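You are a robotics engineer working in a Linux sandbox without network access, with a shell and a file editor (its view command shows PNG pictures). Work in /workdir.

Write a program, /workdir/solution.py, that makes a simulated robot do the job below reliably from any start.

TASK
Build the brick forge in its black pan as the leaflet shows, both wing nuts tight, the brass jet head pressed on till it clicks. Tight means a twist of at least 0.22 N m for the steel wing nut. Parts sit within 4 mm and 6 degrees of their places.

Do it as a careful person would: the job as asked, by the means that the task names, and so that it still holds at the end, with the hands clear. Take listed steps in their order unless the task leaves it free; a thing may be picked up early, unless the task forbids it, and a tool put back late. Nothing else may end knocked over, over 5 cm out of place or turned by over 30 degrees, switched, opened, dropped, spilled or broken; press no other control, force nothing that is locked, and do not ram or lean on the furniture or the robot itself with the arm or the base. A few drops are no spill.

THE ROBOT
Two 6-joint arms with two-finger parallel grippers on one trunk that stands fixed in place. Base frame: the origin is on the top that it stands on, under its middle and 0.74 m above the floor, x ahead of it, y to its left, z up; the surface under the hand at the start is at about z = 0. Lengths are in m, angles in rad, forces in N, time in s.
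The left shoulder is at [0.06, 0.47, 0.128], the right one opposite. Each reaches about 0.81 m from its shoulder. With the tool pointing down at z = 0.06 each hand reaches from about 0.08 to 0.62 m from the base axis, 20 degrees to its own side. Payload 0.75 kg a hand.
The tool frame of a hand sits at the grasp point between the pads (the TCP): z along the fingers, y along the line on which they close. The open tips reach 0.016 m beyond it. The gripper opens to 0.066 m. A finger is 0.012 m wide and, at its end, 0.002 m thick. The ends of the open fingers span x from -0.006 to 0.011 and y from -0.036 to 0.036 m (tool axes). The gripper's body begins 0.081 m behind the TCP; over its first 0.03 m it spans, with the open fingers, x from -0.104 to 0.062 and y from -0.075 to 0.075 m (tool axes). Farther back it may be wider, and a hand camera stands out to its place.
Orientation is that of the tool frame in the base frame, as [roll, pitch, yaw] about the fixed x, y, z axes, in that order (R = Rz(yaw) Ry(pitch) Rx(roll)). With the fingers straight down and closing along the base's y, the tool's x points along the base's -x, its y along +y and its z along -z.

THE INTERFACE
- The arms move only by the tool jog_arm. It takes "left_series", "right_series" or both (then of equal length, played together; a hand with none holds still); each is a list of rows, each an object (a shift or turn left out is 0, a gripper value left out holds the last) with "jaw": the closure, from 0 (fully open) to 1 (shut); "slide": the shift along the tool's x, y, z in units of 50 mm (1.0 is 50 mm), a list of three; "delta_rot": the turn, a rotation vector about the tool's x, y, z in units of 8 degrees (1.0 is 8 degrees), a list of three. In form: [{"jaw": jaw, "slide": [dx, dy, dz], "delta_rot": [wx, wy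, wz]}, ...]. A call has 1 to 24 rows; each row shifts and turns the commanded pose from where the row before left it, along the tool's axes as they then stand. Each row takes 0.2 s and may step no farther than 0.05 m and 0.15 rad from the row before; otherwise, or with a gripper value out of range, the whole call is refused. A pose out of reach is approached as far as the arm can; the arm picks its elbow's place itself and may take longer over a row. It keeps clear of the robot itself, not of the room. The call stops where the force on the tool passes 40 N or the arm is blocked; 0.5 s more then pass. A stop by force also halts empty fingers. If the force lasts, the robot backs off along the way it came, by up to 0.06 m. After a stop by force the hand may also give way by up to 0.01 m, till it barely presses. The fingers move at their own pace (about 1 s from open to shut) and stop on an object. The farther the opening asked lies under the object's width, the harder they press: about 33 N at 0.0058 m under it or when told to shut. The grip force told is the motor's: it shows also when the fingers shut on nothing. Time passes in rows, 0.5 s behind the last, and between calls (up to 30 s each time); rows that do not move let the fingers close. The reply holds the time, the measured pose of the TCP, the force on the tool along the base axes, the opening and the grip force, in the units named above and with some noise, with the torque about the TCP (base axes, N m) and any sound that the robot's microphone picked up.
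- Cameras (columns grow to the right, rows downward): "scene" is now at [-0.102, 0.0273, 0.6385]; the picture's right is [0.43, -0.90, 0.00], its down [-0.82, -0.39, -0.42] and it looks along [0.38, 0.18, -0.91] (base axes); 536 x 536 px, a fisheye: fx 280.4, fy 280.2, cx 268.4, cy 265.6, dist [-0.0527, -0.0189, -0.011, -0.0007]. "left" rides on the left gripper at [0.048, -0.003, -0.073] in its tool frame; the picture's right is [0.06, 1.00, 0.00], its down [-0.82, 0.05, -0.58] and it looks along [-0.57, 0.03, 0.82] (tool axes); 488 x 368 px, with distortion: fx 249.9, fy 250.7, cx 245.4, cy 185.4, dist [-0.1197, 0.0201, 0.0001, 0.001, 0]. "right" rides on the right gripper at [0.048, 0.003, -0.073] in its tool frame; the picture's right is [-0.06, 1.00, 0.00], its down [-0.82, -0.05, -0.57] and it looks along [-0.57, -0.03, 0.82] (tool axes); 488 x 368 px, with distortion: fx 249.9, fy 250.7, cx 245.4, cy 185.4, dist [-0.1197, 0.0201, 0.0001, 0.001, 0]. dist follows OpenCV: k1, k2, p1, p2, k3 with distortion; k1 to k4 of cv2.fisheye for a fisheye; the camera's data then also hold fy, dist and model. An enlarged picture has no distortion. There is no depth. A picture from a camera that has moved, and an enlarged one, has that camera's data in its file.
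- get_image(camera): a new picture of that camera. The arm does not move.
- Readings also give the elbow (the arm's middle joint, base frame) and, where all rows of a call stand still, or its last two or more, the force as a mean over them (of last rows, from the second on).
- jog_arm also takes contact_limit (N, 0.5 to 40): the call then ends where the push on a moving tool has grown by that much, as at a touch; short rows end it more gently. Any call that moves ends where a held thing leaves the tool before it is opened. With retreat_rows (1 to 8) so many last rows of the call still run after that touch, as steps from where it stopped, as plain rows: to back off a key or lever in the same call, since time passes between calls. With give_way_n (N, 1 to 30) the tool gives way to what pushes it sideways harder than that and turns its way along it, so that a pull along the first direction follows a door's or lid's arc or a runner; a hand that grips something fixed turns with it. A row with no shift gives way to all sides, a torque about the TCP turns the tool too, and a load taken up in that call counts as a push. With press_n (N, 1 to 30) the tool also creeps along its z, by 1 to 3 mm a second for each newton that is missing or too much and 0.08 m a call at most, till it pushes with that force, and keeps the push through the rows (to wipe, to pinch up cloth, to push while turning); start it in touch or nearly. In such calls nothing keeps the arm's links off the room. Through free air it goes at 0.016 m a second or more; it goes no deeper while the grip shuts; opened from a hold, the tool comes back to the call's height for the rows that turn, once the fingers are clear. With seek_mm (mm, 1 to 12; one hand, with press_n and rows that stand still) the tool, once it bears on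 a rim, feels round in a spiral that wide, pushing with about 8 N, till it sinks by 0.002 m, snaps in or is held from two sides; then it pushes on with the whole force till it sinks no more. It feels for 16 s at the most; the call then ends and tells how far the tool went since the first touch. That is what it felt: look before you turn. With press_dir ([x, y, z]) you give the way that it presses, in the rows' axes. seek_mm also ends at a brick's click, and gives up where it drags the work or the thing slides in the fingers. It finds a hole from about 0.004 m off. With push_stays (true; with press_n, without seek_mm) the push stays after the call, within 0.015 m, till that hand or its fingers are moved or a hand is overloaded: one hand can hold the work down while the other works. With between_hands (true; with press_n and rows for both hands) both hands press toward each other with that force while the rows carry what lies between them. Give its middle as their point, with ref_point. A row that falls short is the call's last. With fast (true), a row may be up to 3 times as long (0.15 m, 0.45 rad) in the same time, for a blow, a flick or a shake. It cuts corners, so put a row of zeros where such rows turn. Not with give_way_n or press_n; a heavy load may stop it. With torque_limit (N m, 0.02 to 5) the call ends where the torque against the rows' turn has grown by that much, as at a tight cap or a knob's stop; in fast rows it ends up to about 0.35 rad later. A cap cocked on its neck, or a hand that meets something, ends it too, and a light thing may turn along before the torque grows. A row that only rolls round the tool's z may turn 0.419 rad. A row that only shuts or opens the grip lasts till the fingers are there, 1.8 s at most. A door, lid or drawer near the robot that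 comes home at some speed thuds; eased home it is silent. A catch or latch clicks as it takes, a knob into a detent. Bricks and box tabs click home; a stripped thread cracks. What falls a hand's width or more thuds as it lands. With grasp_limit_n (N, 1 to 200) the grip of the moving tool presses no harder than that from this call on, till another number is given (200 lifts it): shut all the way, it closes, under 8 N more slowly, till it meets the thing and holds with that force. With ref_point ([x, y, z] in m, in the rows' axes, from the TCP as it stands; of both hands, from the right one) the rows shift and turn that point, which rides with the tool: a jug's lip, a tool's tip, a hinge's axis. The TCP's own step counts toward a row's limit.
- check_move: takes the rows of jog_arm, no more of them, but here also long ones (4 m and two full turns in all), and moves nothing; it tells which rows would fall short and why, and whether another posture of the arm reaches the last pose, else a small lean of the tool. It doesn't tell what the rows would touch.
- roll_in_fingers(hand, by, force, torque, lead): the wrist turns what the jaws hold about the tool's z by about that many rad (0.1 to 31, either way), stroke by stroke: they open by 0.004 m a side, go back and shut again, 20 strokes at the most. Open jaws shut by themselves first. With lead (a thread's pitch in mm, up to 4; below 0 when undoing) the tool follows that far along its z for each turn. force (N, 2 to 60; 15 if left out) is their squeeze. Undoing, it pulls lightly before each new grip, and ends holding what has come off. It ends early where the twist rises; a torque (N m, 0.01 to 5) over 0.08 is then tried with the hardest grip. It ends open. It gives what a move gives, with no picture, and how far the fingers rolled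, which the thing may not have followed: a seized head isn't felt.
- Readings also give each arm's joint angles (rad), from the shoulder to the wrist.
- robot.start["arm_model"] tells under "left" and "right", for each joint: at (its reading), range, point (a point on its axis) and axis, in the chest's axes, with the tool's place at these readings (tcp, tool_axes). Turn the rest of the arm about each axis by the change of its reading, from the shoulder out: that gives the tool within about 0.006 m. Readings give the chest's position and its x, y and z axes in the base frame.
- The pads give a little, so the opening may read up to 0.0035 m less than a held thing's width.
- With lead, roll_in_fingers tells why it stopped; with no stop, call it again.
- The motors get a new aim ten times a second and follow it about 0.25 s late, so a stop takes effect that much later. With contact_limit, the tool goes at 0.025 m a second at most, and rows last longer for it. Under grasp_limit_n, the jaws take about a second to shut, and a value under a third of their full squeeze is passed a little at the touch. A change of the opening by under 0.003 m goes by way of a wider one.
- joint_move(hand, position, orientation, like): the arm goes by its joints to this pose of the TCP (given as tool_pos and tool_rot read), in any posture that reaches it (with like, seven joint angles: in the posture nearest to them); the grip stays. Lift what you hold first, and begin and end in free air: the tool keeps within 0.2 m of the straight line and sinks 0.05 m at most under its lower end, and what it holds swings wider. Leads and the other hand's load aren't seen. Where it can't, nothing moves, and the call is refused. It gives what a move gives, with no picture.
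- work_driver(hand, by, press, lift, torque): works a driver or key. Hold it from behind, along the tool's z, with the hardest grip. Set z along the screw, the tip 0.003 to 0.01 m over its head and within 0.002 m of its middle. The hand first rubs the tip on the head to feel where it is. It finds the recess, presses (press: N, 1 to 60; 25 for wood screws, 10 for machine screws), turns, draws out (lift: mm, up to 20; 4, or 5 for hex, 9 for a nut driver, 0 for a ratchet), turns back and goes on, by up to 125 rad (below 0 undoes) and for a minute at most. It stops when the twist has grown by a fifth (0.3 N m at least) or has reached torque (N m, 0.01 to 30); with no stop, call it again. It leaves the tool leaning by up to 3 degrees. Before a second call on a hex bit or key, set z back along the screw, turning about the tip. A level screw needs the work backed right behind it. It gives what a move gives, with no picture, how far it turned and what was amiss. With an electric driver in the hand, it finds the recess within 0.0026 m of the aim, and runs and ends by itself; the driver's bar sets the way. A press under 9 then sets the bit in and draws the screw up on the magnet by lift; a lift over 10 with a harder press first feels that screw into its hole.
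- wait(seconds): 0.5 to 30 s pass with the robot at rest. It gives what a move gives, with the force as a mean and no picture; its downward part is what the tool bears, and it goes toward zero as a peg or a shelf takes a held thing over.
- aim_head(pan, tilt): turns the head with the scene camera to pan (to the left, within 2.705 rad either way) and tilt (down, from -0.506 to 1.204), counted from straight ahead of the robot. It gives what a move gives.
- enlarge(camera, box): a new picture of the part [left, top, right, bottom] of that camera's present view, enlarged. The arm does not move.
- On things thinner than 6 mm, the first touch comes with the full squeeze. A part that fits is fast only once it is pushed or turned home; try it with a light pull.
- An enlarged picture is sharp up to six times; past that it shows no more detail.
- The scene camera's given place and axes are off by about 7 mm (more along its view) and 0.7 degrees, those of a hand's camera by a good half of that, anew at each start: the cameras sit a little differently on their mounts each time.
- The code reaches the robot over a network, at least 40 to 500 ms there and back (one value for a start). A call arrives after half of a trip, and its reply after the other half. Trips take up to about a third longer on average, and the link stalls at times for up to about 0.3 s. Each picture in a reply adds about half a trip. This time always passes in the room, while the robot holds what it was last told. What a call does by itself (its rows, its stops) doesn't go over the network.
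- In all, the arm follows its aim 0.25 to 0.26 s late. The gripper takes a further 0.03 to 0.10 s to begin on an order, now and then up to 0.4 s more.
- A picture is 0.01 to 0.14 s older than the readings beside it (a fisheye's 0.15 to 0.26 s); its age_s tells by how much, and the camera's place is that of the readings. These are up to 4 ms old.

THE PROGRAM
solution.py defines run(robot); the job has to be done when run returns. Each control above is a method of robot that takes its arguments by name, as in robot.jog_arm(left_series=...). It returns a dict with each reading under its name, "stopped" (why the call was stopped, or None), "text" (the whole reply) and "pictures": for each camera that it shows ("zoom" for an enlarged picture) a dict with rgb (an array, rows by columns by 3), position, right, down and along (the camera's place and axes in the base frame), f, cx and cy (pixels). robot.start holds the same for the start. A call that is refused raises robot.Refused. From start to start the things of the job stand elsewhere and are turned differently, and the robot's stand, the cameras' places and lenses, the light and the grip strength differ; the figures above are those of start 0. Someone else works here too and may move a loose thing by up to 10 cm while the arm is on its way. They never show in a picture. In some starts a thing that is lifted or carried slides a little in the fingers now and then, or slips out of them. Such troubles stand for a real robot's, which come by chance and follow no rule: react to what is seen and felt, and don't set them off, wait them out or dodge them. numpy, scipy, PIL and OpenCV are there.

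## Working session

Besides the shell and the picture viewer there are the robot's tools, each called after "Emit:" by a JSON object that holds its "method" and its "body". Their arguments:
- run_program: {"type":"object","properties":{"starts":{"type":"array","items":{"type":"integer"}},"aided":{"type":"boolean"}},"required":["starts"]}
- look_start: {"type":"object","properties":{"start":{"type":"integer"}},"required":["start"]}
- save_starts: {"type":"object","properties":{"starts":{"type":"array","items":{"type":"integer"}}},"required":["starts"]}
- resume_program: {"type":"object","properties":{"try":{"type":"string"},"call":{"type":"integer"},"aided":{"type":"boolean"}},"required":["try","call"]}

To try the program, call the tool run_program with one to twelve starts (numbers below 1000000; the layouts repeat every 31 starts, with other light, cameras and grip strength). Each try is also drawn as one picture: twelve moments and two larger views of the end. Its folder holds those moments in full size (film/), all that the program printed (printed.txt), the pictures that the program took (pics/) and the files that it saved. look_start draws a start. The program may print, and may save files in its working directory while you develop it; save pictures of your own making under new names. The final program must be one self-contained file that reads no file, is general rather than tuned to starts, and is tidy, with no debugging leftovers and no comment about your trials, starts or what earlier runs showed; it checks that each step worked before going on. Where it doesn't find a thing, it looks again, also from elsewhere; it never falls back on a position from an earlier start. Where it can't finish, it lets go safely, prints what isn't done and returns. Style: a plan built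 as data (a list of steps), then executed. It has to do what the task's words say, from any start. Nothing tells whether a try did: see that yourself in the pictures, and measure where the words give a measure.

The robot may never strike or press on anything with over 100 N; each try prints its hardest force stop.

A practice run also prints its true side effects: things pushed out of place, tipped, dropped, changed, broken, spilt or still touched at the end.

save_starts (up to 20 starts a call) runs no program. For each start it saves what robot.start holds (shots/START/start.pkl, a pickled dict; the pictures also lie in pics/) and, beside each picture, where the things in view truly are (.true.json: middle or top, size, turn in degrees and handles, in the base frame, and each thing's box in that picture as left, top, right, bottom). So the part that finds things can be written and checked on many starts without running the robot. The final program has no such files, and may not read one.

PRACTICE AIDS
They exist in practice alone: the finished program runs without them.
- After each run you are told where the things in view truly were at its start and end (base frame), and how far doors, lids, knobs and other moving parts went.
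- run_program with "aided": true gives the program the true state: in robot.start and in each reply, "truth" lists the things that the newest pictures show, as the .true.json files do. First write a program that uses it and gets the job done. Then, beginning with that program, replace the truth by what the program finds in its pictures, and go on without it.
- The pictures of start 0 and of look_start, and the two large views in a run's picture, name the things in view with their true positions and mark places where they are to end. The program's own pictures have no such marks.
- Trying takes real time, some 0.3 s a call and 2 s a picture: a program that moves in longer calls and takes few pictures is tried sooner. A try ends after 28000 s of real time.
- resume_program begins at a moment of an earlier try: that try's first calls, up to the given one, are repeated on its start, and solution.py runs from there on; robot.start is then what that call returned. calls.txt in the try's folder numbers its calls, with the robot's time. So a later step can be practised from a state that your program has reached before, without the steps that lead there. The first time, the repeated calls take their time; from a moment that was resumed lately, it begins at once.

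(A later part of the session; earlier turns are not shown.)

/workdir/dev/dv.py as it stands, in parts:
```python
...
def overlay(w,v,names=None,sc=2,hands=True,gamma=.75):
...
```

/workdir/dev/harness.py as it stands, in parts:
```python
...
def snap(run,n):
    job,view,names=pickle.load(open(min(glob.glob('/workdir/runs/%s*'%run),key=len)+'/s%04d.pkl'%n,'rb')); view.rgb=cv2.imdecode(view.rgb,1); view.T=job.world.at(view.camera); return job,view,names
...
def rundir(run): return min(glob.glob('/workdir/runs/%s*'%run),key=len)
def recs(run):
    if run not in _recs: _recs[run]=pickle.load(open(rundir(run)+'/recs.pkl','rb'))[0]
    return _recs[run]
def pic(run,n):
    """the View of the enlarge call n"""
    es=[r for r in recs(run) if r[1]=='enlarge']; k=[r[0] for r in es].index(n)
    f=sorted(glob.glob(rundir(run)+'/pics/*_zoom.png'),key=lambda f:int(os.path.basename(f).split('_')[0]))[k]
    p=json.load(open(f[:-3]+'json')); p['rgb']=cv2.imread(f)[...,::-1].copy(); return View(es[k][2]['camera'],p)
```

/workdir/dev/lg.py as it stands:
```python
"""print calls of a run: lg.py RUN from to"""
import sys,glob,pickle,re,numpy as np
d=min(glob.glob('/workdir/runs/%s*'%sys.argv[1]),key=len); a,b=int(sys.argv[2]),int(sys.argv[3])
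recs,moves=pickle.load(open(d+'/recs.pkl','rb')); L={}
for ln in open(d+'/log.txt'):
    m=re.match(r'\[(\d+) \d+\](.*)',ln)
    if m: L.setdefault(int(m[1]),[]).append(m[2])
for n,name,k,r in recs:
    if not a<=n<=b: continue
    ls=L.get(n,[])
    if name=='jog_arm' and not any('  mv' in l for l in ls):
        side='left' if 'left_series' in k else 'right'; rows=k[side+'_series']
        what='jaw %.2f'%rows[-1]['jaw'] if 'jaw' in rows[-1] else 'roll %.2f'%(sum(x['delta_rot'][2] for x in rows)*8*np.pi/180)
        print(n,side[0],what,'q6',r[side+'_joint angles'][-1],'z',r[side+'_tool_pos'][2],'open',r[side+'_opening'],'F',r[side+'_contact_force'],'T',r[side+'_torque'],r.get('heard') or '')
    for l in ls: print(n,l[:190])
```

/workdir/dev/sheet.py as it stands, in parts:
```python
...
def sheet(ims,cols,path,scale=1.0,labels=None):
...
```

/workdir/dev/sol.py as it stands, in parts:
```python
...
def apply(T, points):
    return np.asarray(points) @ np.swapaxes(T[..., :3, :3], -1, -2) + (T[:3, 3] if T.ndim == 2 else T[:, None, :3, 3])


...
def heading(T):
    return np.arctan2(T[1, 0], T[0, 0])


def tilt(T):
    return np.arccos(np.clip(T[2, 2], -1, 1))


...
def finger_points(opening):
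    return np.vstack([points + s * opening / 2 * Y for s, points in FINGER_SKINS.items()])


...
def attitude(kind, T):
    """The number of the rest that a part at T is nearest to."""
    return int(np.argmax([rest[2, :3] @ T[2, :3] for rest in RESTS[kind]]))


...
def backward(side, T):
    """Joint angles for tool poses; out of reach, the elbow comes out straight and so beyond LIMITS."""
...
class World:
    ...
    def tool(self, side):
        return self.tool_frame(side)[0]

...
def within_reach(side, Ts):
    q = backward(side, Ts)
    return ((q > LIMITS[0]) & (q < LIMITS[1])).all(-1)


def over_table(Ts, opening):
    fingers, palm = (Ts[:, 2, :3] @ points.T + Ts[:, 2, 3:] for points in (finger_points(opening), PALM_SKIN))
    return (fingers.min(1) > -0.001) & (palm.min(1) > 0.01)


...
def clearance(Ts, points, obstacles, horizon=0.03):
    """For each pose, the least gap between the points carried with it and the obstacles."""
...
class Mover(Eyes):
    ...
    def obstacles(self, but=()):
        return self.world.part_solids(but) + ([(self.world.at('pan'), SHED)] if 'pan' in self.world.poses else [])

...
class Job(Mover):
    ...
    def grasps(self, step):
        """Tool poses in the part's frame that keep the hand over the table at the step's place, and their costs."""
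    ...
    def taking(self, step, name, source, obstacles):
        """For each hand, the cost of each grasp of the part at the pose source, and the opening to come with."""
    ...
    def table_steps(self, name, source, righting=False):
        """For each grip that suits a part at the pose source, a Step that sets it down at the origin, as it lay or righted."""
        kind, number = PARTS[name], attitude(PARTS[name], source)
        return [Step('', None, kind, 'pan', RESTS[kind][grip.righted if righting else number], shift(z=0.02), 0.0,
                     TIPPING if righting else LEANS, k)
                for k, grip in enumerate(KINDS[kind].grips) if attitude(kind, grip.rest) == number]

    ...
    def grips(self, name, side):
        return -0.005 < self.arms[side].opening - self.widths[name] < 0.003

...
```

View /tmp/a.png

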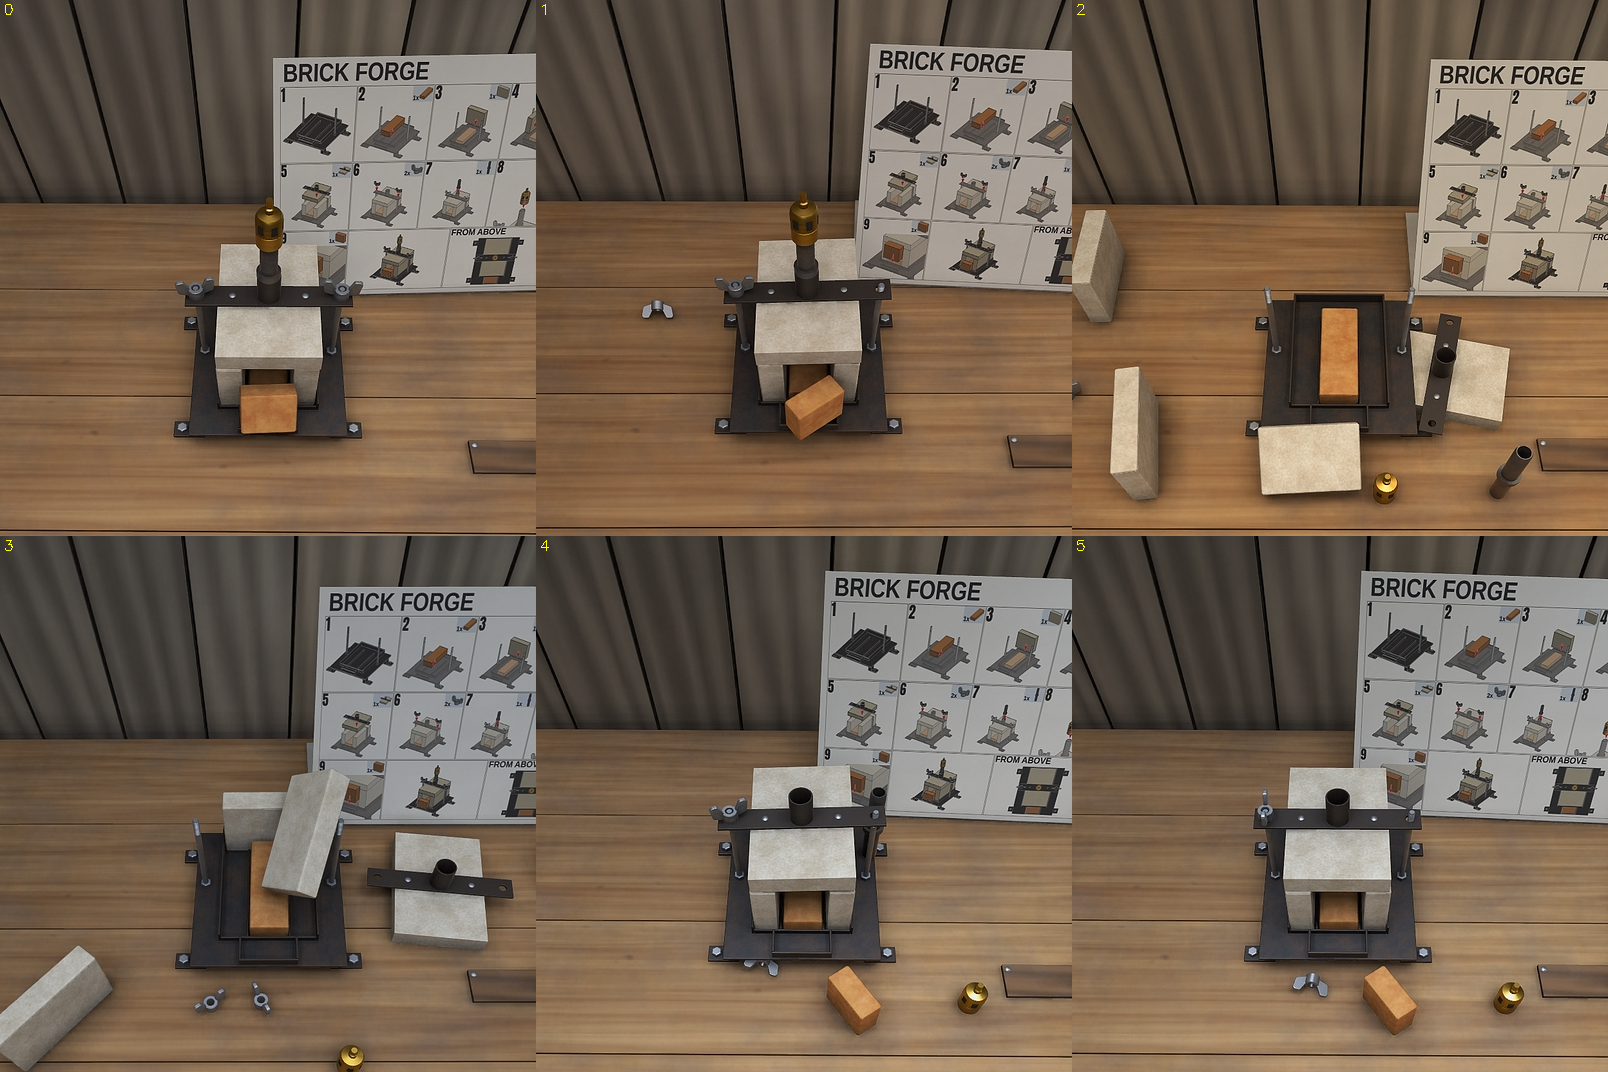

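```bash
cd /workdir/dev; export OMP_NUM_THREADS=1 OPENBLAS_NUM_THREADS=1; cat > t35.py <<'EOF'
from harness import *
def why(job,name):
    w=job.world; T=w.at(name); obs=job.obstacles([name]); P=inv(w.at('pan'))@T
    print(name,'in pan',(apply(P,SHAPES[PARTS[name]][0].middle)*1e3).round(),'tilt %.0f head %.0f'%(tilt(P)/DEG,heading(P)/DEG),'att',attitude(PARTS[name],T))
    for st in job.table_steps(name,T):
        tools=job.grasps(st)[0]
        if not len(tools): print('no tools'); continue
        Ts=T@tools; op=KINDS[st.kind].grips[st.grip].width+.008
        f=clearance(Ts,finger_points(op),obs,.01)*1e3; p=(clearance(Ts,PALM_SKIN,obs,.016)-.006)*1e3; ok=over_table(Ts,op)
        for side in job.arms:
            r=within_reach(side,Ts)&ok
            print('  grip',st.grip,side,'reach',r.sum(),'of',len(r),'best gap',np.minimum(f,p)[r].max(initial=-99).round(1),'cost',job.taking(st,name,T,obs)[side][0].min().round(1))
if __name__=='__main__':
  for run,n,name in (('100',1050,'door'),('105',838,'door'),('112',631,'tube'),('105',475,'first nut'),('112',499,'second nut')):
    run='032_start'+run; ns=[int(f[-8:-4]) for f in sorted(glob.glob(rundir(run)+'/s0*.pkl')+glob.glob(rundir(run)+'/s1*.pkl'))]
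    job=snap(run,min(ns,key=lambda k:abs(k-n)))[0]; print(run); why(job,name) if name in job.world.poses else print('missing')
EOF
python t35.py; grep -A25 "PICK first nut.*" ../runs/032_start105/log.txt | tail -28 | cut -c1-190
```

```text
032_start100
door in pan [-113.    0.   60.] tilt 23 head 94 att 0
  grip 0 left reach 11 of 20 best gap -16.6 cost inf
  grip 0 right reach 11 of 20 best gap -17.5 cost inf
032_start105
door in pan [-119.   -7.   59.] tilt 1 head 126 att 0
  grip 0 left reach 13 of 20 best gap -5.1 cost inf
  grip 0 right reach 20 of 20 best gap -5.1 cost inf
032_start112
missing
032_start105
first nut in pan [ 94. 231.   8.] tilt 90 head -81 att 1
  grip 2 left reach 19 of 20 best gap 10.0 cost 0.3
  grip 2 right reach 0 of 20 best gap -99.0 cost inf
032_start112
second nut in pan [-124.   51.   -0.] tilt 90 head -106 att 2
  grip 3 left reach 20 of 20 best gap -0.8 cost inf
  grip 3 right reach 20 of 20 best gap -0.8 cost inf
[366 551]   mv left 20 err [0.3, -1.7, -0.9, -0.2, 0.0, 0.0] F [-1.7, 4.3, -1.5] 
--
[452 680] PICK first nut left cost 1.7 lean 42 open 0.066 at [0.491, 0.23, 0.008] -81
[454 696]   mv left 3 err [0.7, -1.0, 1.0, -0.1, 0.1, -0.1] F [-5.1, 7.0, -2.8] 
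[456 703]   mv left 15 err [0.6, 0.6, -1.3, 0.2, -0.0, -0.1] F [0.0, -0.1, 1.6] 
[457 705]   mv left 6 err [-0.3, -0.6, -1.8, 0.1, 0.1, -0.5] F [0.4, -0.8, 1.5] 
[459 705] look left | pan 0.75/44 [1.0, -1.0, 0.4, 0.0, 0.0, -0.0]  TRUE d[4, -3, -1] tilt 0/1
[459 705] look scene | pan 0.95/62  | roof 0.87/21  | second nut 0.84/142   TRUE d[4, -3, 0] tilt 0/1
[459 705] look left | first nut 0.52/129 [-0.5, 3.5, -3.7, 23.3, 0.8, 10.5]  TRUE d[7, -1, -1] tilt 120/113
[459 705] look scene  TRUE d[7, -1, -1] tilt 120/113
[459 705] look scene  TRUE d[3, -2, 0] tilt 120/90
[459 705] look left | first nut 0.52/129 [-0.5, 3.5, -3.7, 23.3, 0.8, 10.5]  TRUE d[7, -1, -1] tilt 120/113
[461 709]   mv left 5 err [1.2, 5.0, -10.8, -0.3, 1.0, 0.4] F [-9.7, 4.0, 21.6] 
[462 711]   mv left 4 err [1.1, 6.1, -11.2, 0.4, 1.5, 1.1] F [-13.4, 6.8, 34.7] 
[463 712] STOPPED stopped in row 4 (left hand): the force on the tool passed its limit at 43 N (the readings are from after the stop); the commanded pose is now the measured one
[463 712]   mv left 4 err [1.1, 6.0, -11.1, 0.5, 1.3, 0.9] F [-0.9, 0.7, 1.5] 
[463 712] PRINT start the right wing nut: the left arm was stopped in row 4 (left hand): the force on the tool passed its limit at 43 N (the readings are from after the stop); the commanded 
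[468 718]   mv left 1 err [-6.5, 14.9, -17.0, 2.3, 2.9, 1.7] F [8.4, -6.1, 16.1] 
[469 720]   mv left 9 err [1.0, -2.7, 8.2, -0.9, -1.1, -0.3] F [0.7, -0.9, -2.9] 
[470 724]   mv left 18 err [-0.3, 1.1, 0.0, 0.2, -0.1, 0.1] F [-2.4, 0.1, -3.5] 
[471 725]   mv left 1 err [-0.7, -0.7, -0.5, -0.0, 0.0, 0.0] F [1.7, -0.3, 1.8] 
[472 725] PRINT start the right wing nut: no nut can be reached
[475 728] PRINT start the right wing nut: no nut can be reached
[478 731] PRINT start the right wing nut: no nut can be reached
[481 734] PRINT start the right wing nut: no nut can be reached
[484 737] PRINT start the right wing nut: no nut can be reached
[484 737] PRINT FAILED could not start the right wing nut
[487 740] STEP tighten the left wing nut
```

```bash
cd /workdir/dev; export OMP_NUM_THREADS=1 OPENBLAS_NUM_THREADS=1; python - <<'EOF'
from harness import *
job,v,names=snap('032_start105',459); w=job.world; t=job.tried[-1]
print(backward('left',w.tool('left')), w.tool('left'))
ims=[overlay(w,v,['first nut'],1,True)]
for n in (458,459):
    v=pic('032_start105',n); v.T=w.at(v.camera); ims.append(overlay(w,v,['first nut'],1,True))
sheet(ims,3,'/tmp/a.png',1)
print([ (r[0],r[1]) for r in recs('032_start105') if 455<r[0]<466])
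EOF
```

```text
[-0.9   0.26  2.09  1.23  0.76 -2.  ] [[-0.66 -0.17  0.73  0.42]
 [-0.11  0.99  0.12  0.22]
 [-0.74 -0.   -0.67  0.06]
 [ 0.    0.    0.    1.  ]]
[(456, 'jog_arm'), (457, 'jog_arm'), (458, 'enlarge'), (459, 'enlarge'), (460, 'enlarge'), (461, 'jog_arm'), (462, 'jog_arm'), (463, 'jog_arm'), (464, 'wait'), (465, 'jog_arm')]
```

View /tmp/a.png

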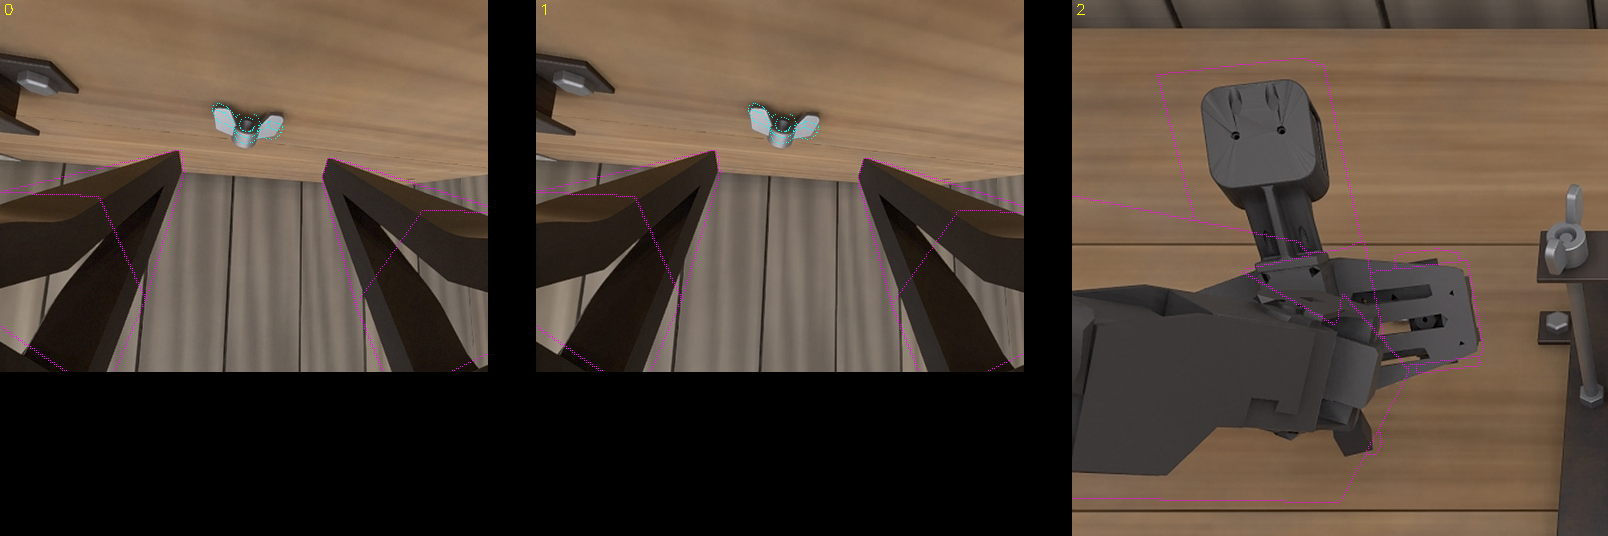

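```bash
cd /workdir/dev; export OMP_NUM_THREADS=1 OPENBLAS_NUM_THREADS=1; python lg.py 032_start95 34 56 | cut -c1-210; python - <<'EOF'
from harness import *
ims=[]
for n in (41,43,47,51):
    ns=[int(f[-8:-4]) for f in sorted(glob.glob(rundir('032_start95')+'/s0*.pkl'))]; n=min(ns,key=lambda k:abs(k-n))
    job,v,names=snap('032_start95',n); w=job.world; print(n,w.at('pan')[:3,3],w.at('tile')[:3,3],heading(w.at('tile'))/DEG)
    ims.append(overlay(w,v,['tile','pan'],1,False))
es=[r[0] for r in recs('032_start95') if r[1]=='enlarge']
ims.append(pic('032_start95',es[1]).rgb); ims.append(pic('032_start95',es[0]).rgb)
sheet(ims,3,'/tmp/a.png',1)
EOF
```

```text
34 l jaw 0.00 q6 1.368 z 0.2049 open 0.0662 F [-1.5, 2.7, -1.6] T [-0.17, 0.01, 0.03] 
35    mv left 6 err [-0.9, 1.0, -0.9, 0.1, 0.0, -0.5] F [2.1, -1.4, -1.2] 
36    mv left 6 err [0.3, -1.4, -1.2, 0.0, 0.1, 0.5] F [-0.1, -1.0, 1.5] 
38  look left | pan 0.56/125 [-1.2, 0.3, 1.9, -0.1, 0.1, 0.1] 
38  look scene | pan 0.81/146  
38  look left | tile 0.56/155   TRUE d[5, 7, 0] tilt 1/0
38  look scene | tile 0.94/97   TRUE d[5, 7, 0] tilt 1/0
38  look scene | tile 0.93/112   TRUE d[5, 6, 0] tilt 1/0
38  look left | tile 0.75/155   TRUE d[5, 7, 0] tilt 1/0
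40    mv left 3 err [-0.5, 0.2, -0.2, 0.0, -0.2, 0.0] F [0.2, -0.2, 2.1] 
41  look left | tile 0.87/153   TRUE d[5, 7, 0] tilt 1/0
42    mv left 4 err [0.3, 1.3, 0.1, 0.1, 0.1, -0.0] F [0.2, 0.1, 4.9] 
43    mv left 1 err [0.7, 0.6, 0.7, -0.0, -0.1, 0.1] F [-0.8, 0.1, 0.3] 
44    mv left 1 err [-0.5, -0.3, 0.8, -0.1, -0.1, -0.1] F [-3.1, 3.7, 0.1] 
45  look left | tile 0.62/140 [0.8, -0.3, 1.5, 0.0, -0.0, 0.3]  TRUE d[5, 7, 0] tilt 1/0
46 l jaw 1.00 q6 0.38 z 0.0248 open 0.0519 F [1.7, -1.8, 1.5] T [0.13, 0.06, -0.02] 
48    mv left 10 err [-11.4, 15.1, -3.1, 2.4, 2.8, 0.0] F [24.5, -27.5, -12.2] contact
50  look left | pan 0.60/75  
50  look scene | pan 0.80/135  
50  look left | tile 0.57/148 [-6.5, -0.4, -3.0, -0.6, -3.4, 0.1]  TRUE d[4, 8, 1] tilt 1/1
50  look scene | tile 0.93/60 [-1.3, 0.1, -0.4, -1.0, -0.1, 0.0]  TRUE d[5, 7, 0] tilt 1/0
50  look scene | tile 0.91/107 [-8.3, -0.2, -3.1, -1.8, -2.7, -0.4]  TRUE d[5, 6, 1] tilt 1/1
50  look left | tile 0.56/148   TRUE d[5, 7, 0] tilt 1/1
51    mv left 12 err [-5.4, 14.5, -6.4, 2.3, 2.1, 0.1] F [15.3, -21.1, -5.0] contact
53  look left | pan 0.62/88  
53  look scene | pan 0.78/168  
53  look left | tile 0.26/189   TRUE d[-13, 14, 8] tilt 1/3
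53  look scene | tile 0.94/81 [-18.3, -0.0, -8.1, -1.0, -3.2, 0.2]  TRUE d[4, 7, 1] tilt 1/0
53  look scene | tile 0.94/81 [-18.3, -0.0, -8.1, -1.0, -3.2, 0.2]  TRUE d[4, 7, 1] tilt 1/0
53  look left | tile 0.75/171 [-1.5, 0.2, -1.3, -0.2, 0.3, -0.2]  TRUE d[5, 6, -1] tilt 1/0
54  STOPPED stopped in row 10 (left hand): the held thing left the tool; the commanded pose is now the measured one
54    mv left 14 err [-25.0, 2.4, -7.5, 0.2, 1.4, -1.3] F [0.7, 2.1, 0.1] contact
54  PRINT lay the hearth tile: the left arm was stopped in row 10 (left hand): the held thing left the tool; the commanded pose is now the measured one
56 l jaw 0.88 q6 0.401 z 0.0425 open 0.008 F [-1.9, 2.4, 0.8] T [0.05, 0.03, -0.01] 
41 [0.39 0.01 0.  ] [ 0.38  0.15 -0.  ] 156.90842078072006
41 [0.39 0.01 0.  ] [ 0.38  0.15 -0.  ] 156.90842078072006
45 [0.39 0.01 0.  ] [ 0.38  0.15 -0.  ] 156.92252987890166
50 [0.39 0.01 0.  ] [0.38 0.15 0.  ] 156.52216965688865
```

View /tmp/a.png

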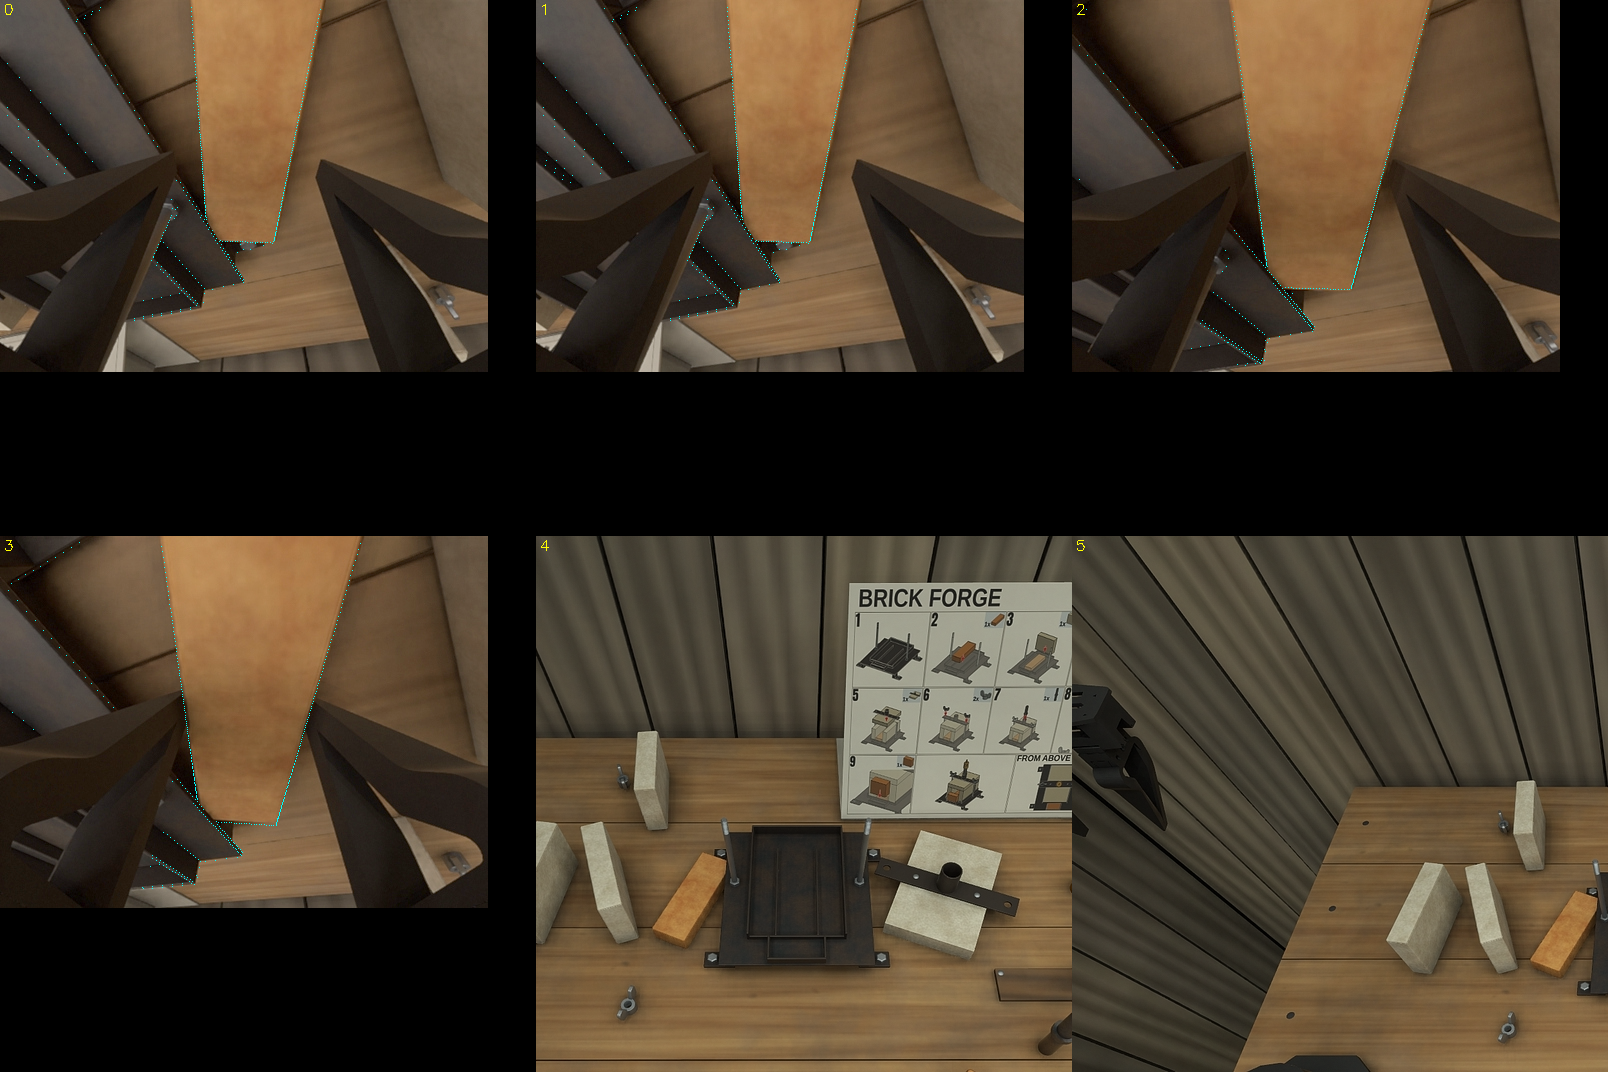

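```bash
cd /workdir; wc -l src/*.py; cat src/p0*.py src/p1*.py
```

```text
   106 src/p0_head.py
   199 src/p1_shapes.py
   156 src/p2_see.py
   171 src/p3_arm.py
   177 src/p4_world.py
   135 src/p5_route.py
    96 src/p6_find.py
   667 src/p7_job.py
   290 src/p8_steps.py
  1997 total
"""Builds the brick forge in its pan, in the order of the leaflet.

One Kalman filter keeps the poses of all parts together with the errors of the
arms and cameras.  It is fed by fitting edge models of the parts to enlarged
pictures.  The job is the list PLAN; each step is checked before the next one.
Lengths are in m and angles in rad unless a name says otherwise.
"""
import itertools
from collections import namedtuple

import cv2
import numpy as np
from scipy.spatial import ConvexHull
from scipy.spatial.transform import Rotation

cv2.setNumThreads(1)
DEG = np.pi / 180
X, Y, Z = np.eye(3)


class Trouble(Exception):
    """An attempt did not work; it may be made again."""


# ---------------------------------------------------------------- rigid motions

def rot(vector):
    return Rotation.from_rotvec(np.asarray(vector, float)).as_matrix()


def rotvec(R):
    return Rotation.from_matrix(R).as_rotvec()


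def pose(R=np.eye(3), p=(0, 0, 0)):
    """Homogeneous transform; stacks of rotations or points give a stack."""
    R, p = np.asarray(R, float), np.asarray(p, float)
    T = np.zeros(np.broadcast_shapes(R.shape[:-2], p.shape[:-1]) + (4, 4))
    T[..., :3, :3], T[..., :3, 3], T[..., 3, 3] = R, p, 1
    return T


def shift(x=0.0, y=0.0, z=0.0):
    return pose(p=(x, y, z))


def turn(axis, angle):
    return pose(rot(np.multiply.outer(angle, axis)))


def planar(x, y, yaw, z=0.0):
    return pose(rot(yaw * Z), (x, y, z))


def inv(T):
    Rt = np.swapaxes(T[..., :3, :3], -1, -2)
    return pose(Rt, -(Rt @ T[..., :3, 3:])[..., 0])


def apply(T, points):
    return np.asarray(points) @ np.swapaxes(T[..., :3, :3], -1, -2) + (T[:3, 3] if T.ndim == 2 else T[:, None, :3, 3])


def twist(x):
    return pose(rot(x[3:]), x[:3])


def untwist(T):
    return np.r_[T[:3, 3], rotvec(T[:3, :3])]


def adjoint(T):
    """Carries a small motion (shift, turn) from the frame T to its parent frame."""
    R, A = T[:3, :3], np.zeros((6, 6))
    A[:3, :3] = A[3:, 3:] = R
    A[:3, 3:] = np.cross(T[:3, 3], R.T).T
    return A


def unit(v):
    return v / (np.linalg.norm(v, axis=-1, keepdims=True) + 1e-12)


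def wrap(angle, period=2 * np.pi):
    return (angle + period / 2) % period - period / 2


def heading(T):
    return np.arctan2(T[1, 0], T[0, 0])


def tilt(T):
    return np.arccos(np.clip(T[2, 2], -1, 1))


def level(covariance, T):
    """A covariance that is given in the table's axes, in the axes of a part at T."""
    A = adjoint(pose(T[:3, :3].T))
    return A @ covariance @ A.T


def spread(shift_mm, turn_deg):
    """Covariance of a small motion from standard deviations (one for all axes, or three)."""
    return np.diag(np.r_[np.ones(3) * shift_mm * 1e-3, np.ones(3) * turn_deg * DEG] ** 2)


# ---------------------------------------------------------------- shapes

COLOURS = dict(wood=(190, 135, 80), orange=(228, 140, 62), white=(215, 200, 172), black=(62, 54, 50),
               steel=(160, 158, 160), brass=(190, 135, 25), iron=(74, 60, 52), hole=(30, 24, 20),
               plank=(165, 120, 80), finger=(32, 28, 25), paper=(170, 165, 160), room=(110, 100, 88))


def features(rgb):
    """Brightness and two colour ratios on a log scale, so that steps do not depend on exposure."""
    log = np.log(np.asarray(rgb, np.float32) + 12)
    r, g, b = log[..., 0], log[..., 1], log[..., 2]
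    return np.stack([(r + g + b) / 3, 1.5 * (r - b), 2.0 * (r - g)], -1)


class Solid:
    """A convex piece.  Without a colour it only hides things; weight is the trust in its edges."""

    def __init__(self, points, colour=None, weight=1.0, rounding=0.0, radius=None):
        points = np.asarray(points, float)
        hull = ConvexHull(points)
        faces = hull.equations
        self.paint, self.colour = colour, features(COLOURS[colour]) if colour else np.full(3, np.nan)
        self.weight, self.rounding, self.radius = weight if colour else 0.0, rounding, radius
        self.matt = colour != 'brass'       # highlights hide the creases of a shiny piece
        self.planes = faces[np.unique(np.round(faces, 5) + 0.0, axis=0, return_index=True)[1]]
        self.triangles = points[hull.simplices]
        i, k = np.nonzero(hull.neighbors > np.arange(len(faces))[:, None])
        n1, n2 = faces[i, :3], faces[hull.neighbors[i, k], :3]
        edges = np.stack([self.triangles[i, (k + 1) % 3], self.triangles[i, (k + 2) % 3], n1, n2])
        self.edges = edges[:, (n1 * n2).sum(1) < 0.9999]
        self.middle, self.half = (points.max(0) + points.min(0)) / 2, np.ptp(points, axis=0) / 2
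        self.reach = np.linalg.norm(points - self.middle, axis=1).max()

    def hit(self, origin, rays):
        """Indices of the rays that meet the solid, their lengths and the normals met."""
        c = self.middle - origin
        k = np.flatnonzero(c @ c - (rays @ c) ** 2 < self.reach ** 2)
        slope = rays[k] @ self.planes[:, :3].T
        t = -(self.planes[:, :3] @ origin + self.planes[:, 3]) / np.where(slope == 0, 1e-12, slope)
        entries = np.where(slope < 0, t, -np.inf)
        near = entries.max(1)
        ok = (near > 0) & (near < np.where(slope >= 0, t, np.inf).min(1))
        return k[ok], near[ok], self.planes[entries[ok].argmax(1), :3]

    def gap(self, points):
        """Distance of points (one a column) from the solid, never overstated; below zero inside it."""
        d = np.abs(points - self.middle[:, None])
        d = np.array([np.hypot(d[0], d[1]) - self.radius, d[2] - self.half[2]]) if self.radius else d - self.half[:, None]
        outline = np.linalg.norm(np.maximum(d, 0), axis=0) + np.minimum(d.max(0), 0)
        return outline if self.radius else np.maximum(outline, (self.planes[:, :3] @ points + self.planes[:, 3:]).max(0))

    def skin(self, step):
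        points = []
        for a, b, c in self.triangles:
            n = int(np.linalg.norm([a - b, b - c, c - a], axis=1).max() / step * 1.5) + 1
            u, v = np.nonzero(np.add.outer(np.arange(n + 1), np.arange(n + 1)) <= n)
            points.append(a + np.outer(u / n, b - a) + np.outer(v / n, c - a))
        points = np.vstack([self.edges[0], self.edges[1]] + points)
        return points[np.unique(np.round(points / step), axis=0, return_index=True)[1]]


def box(xs, ys, zs, *look, **options):
    return Solid(list(itertools.product(xs, ys, zs)), *look, **options)


def lathe(profile, colour=None, weight=1.0, at=(0, 0), sides=24, phase=0.0):
    angles = phase + np.arange(sides) * 2 * np.pi / sides
    points = [(at[0] + r * np.cos(a), at[1] + r * np.sin(a), z) for r, z in profile for a in angles]
    return Solid(points, colour, weight, radius=max(r for r, _ in profile))


def cylinder(r, z0, z1, *look, **options):
    return lathe([(r, z0), (r, z1)], *look, **options)


def slices(*levels):
    return [(x, y, z) for z, xs, ys in levels for x in xs for y in ys]


def brick(sx, sy, sz, colour):
    levels = ((0.0015, 0), (0.0003, 0.004), (0.0003, sz))
    corners = [(a * (sx / 2 - inset), b * (sy / 2 - inset), z) for inset, z in levels for a in (-1, 1) for b in (-1, 1)]
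    return [Solid(corners, colour, rounding=0.0017)]


FLOOR_Z = 0.028     # top of the pan's plate
ROOF_Z = 0.113      # top of the walls
STRAP_Z = 0.0255    # top of the roof's strap over the roof's underside
COLLAR_Z = 0.061
ROD_Y, ROD_Z = 0.089, 0.1515
PITCH = 0.00125
FLANGE_Z, TUBE_Z = 0.052, 0.115
HUB_R, HUB_Z = 0.0093, 0.0132


def pan_shape():
    """The pan; its origin is on the table between the rods and its x points to the back."""
    def rim(xs, ys, top):
        return box(xs, ys, (FLOOR_Z, top), 'black', 0.3)

    solids = [box((-0.1346, 0.097), (-0.104, 0.104), (FLOOR_Z - 0.003, FLOOR_Z), 'black'),
              rim((0.093, 0.096), (-0.0674, 0.0674), 0.0432), rim((-0.0955, -0.0925), (-0.0674, 0.0674), 0.0355),
              rim((-0.132, -0.129), (-0.0395, 0.0395), 0.038)]
    for s in (-1, 1):
        solids += [lathe([(0.004, FLOOR_Z), (0.004, ROD_Z - 0.001), (0.003, ROD_Z)], 'steel', at=(0, s * ROD_Y), sides=16),
                   cylinder(0.0068, FLOOR_Z, FLOOR_Z + 0.006, 'steel', 0.4, at=(0, s * ROD_Y), sides=6, phase=np.pi / 2),
                   rim((-0.0955, 0.096), (s * 0.0644, s * 0.0674), 0.0432),
                   rim((-0.0925, 0.0588), (s * 0.0275, s * 0.0305), 0.0315),
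                   rim((-0.132, -0.0955), (s * 0.0365, s * 0.0395), 0.038)]
        for x in (-0.1113, 0.0737):
            solids += [box((x - 0.0123, x + 0.0123), (s * 0.08, s * 0.1282), (0, 0.0028), 'black'),
                       cylinder(0.0068, 0.0028, 0.0088, 'steel', 0.4, at=(x, s * 0.1163), sides=6)]
    return solids


def nut_shape():
    wing = [(0.008, 0.0035), (0.0213, 0.0085), (0.0236, 0.0225), (0.0215, 0.025), (0.0145, 0.025), (0.008, HUB_Z)]
    return [cylinder(HUB_R, 0, HUB_Z, 'steel'), cylinder(0.0053, HUB_Z, HUB_Z + 1e-4, 'hole')] + [
        Solid([(s * x, y, z) for x, z in wing for y in (-0.00225, 0.00225)], 'steel') for s in (-1, 1)]


SHAPES = dict(
    pan=pan_shape(),
    tile=brick(0.15, 0.0514, 0.0247, 'orange'),
    back=brick(0.126, 0.0314, 0.0847, 'white'),
    wall=brick(0.15, 0.0314, 0.0847, 'white'),
    door=brick(0.07, 0.0314, 0.0547, 'orange'),
    roof=[box((-0.0915, 0.0915), (-0.0627, 0.0627), (0, 0.025), 'white', rounding=0.0005),
          box((-0.0163, 0.0163), (-0.1035, 0.1035), (0.0225, STRAP_Z), 'iron'),
          cylinder(0.0142, STRAP_Z, COLLAR_Z, 'iron')],
    nut=nut_shape(),
    tube=[lathe([(0.0095, 0), (0.0104, 0.002), (0.0104, TUBE_Z - 0.0032), (0.009, TUBE_Z)], 'iron'),
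          cylinder(0.0145, FLANGE_Z, 0.0585, 'iron')],
    jet=[lathe([(0.0144, 0), (0.015, 0.0006), (0.0148, 0.033), (0.013, 0.0368), (0.0048, 0.0388)], 'brass'),
         lathe([(0.0048, 0.038), (0.0048, 0.0435), (0.0034, 0.0448)], 'brass'), cylinder(0.0034, 0.044, 0.054, 'brass')],
    leaflet=[Solid(slices((0, (-0.095, -0.093), (-0.21, 0.21)), (0.265, (0.056, 0.058), (-0.21, 0.21))), 'paper'),
             box((-0.093, 0.0965), (-0.21, 0.21), (0, 0.002), 'paper')])

SHOULDERS = dict(left=np.array([0.06, 0.47, 0.128]), right=np.array([0.06, -0.47, 0.128]))
OTHER = dict(left='right', right='left')
# The bench, its holder for the tube and the wall behind it, in the frame of the pan, which is bolted to the bench.
TABLE = [box((-0.46, 0.34), (-0.6, 0.6), (-0.03, 0), 'wood', 0)]
HOLDER = [box((-0.176, -0.129), (-0.441, -0.271), (0, 0.006), 'plank'), box((-0.176, -0.129), (-0.441, -0.392), (0.006, 0.04), 'iron')]
SHED = [box((0.36, 0.4), (-0.7, 0.7), (0, 1))]
TRUNK = [cylinder(0.06, 0, 0.03, sides=8), Solid(slices((0, (-0.03, 0.035), (-0.03, 0.03)), (0.4, (-0.14, -0.08), (-0.03, 0.03))))]
TRUNK += [cylinder(r, 0, top, at=p[:2], sides=8) for p in SHOULDERS.values() for r, top in ((0.115, 0.025), (0.075, 0.16))]
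TRUNK += [box((x - 0.21, x), (y - 0.06, y + 0.06), (0, 0.085)) for x, y, _ in SHOULDERS.values()]


def finger_shape(s):
    """One finger in the tool's axes, with its pad at y = 0."""
    tip = (0.016, (-0.003, 0.009), (0, s * 0.001))
    middle = (-0.032, (-0.025, 0.020), (s * 0.004, s * 0.025))
    root = (-0.055, (-0.032, 0.028), (s * 0.008, s * 0.028))
    carriage = (-0.075, (-0.03, 0.026), (s * 0.008, s * 0.04))
    return [Solid(slices(tip, middle), 'finger'), Solid(slices(middle, root)), Solid(slices(root, carriage))]


FINGERS = {s: finger_shape(s) for s in (-1, 1)}
PALM = [box((-0.026, 0.018), (-0.076, 0.076), (-0.102, -0.071)), box((-0.042, 0.022), (-0.032, 0.032), (-0.22, -0.1)),
        box((-0.12, -0.035), (-0.03, 0.03), (-0.15, -0.095))]
LENS = [box((0.018, 0.061), (-0.014, 0.014), (-0.09, -0.066))]
LINK = [box((-0.035, 0.035), (-0.045, 0.045), (-0.02, 0.32))]


def skin(solids, step):
    return np.vstack([solid.skin(step) for solid in solids])


FINGER_SKINS = {s: skin(FINGERS[s], 0.007) for s in FINGERS}
PALM_SKIN = skin(PALM + LENS, 0.016)
SKINS = {kind: skin(solids, 0.01) for kind, solids in SHAPES.items() if kind not in ('pan', 'leaflet')}


def finger_points(opening):
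    return np.vstack([points + s * opening / 2 * Y for s, points in FINGER_SKINS.items()])


def lying(kind, R):
    """Pose of a part that is turned by R and lies on the table with its middle over the origin."""
    points = apply(R, SKINS[kind])
    return pose(p=-np.r_[(points.max(0) + points.min(0))[:2] / 2, points[:, 2].min()]) @ R


# The ways in which a part may rest so that it can be gripped; the first is upright.
ON_END, ON_SIDE = turn(Y, np.pi / 2), turn(X, np.pi / 2)
FALLS = dict(door=[ON_END, ON_SIDE], tube=[ON_END], jet=[ON_END], nut=[ON_END @ turn(Z, (90 + roll) * DEG) for roll in (-16, 16)])
RESTS = {kind: [np.eye(4)] + [lying(kind, R) for R in FALLS.get(kind, [])] for kind in SHAPES}
# Further ways in which a part may lie after a fall: its tilts about its x and about its y (degrees).
ASKEW = {kind: [lying(kind, turn(axis, angle * DEG)) for axis, angles in zip((X, Y), tilts) for angle in angles]
         for kind, tilts in dict(tile=((30,), (15,)), back=((90, 25, 55), (15,)), wall=((90, 25, 55), (15,)), roof=((15,), (15,)),
                                 door=((25, 60), (25, 60)), tube=((), (70, 110)), jet=(), nut=()).items()}


def attitude(kind, T):
    """The number of the rest that a part at T is nearest to."""
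    return int(np.argmax([rest[2, :3] @ T[2, :3] for rest in RESTS[kind]]))
```

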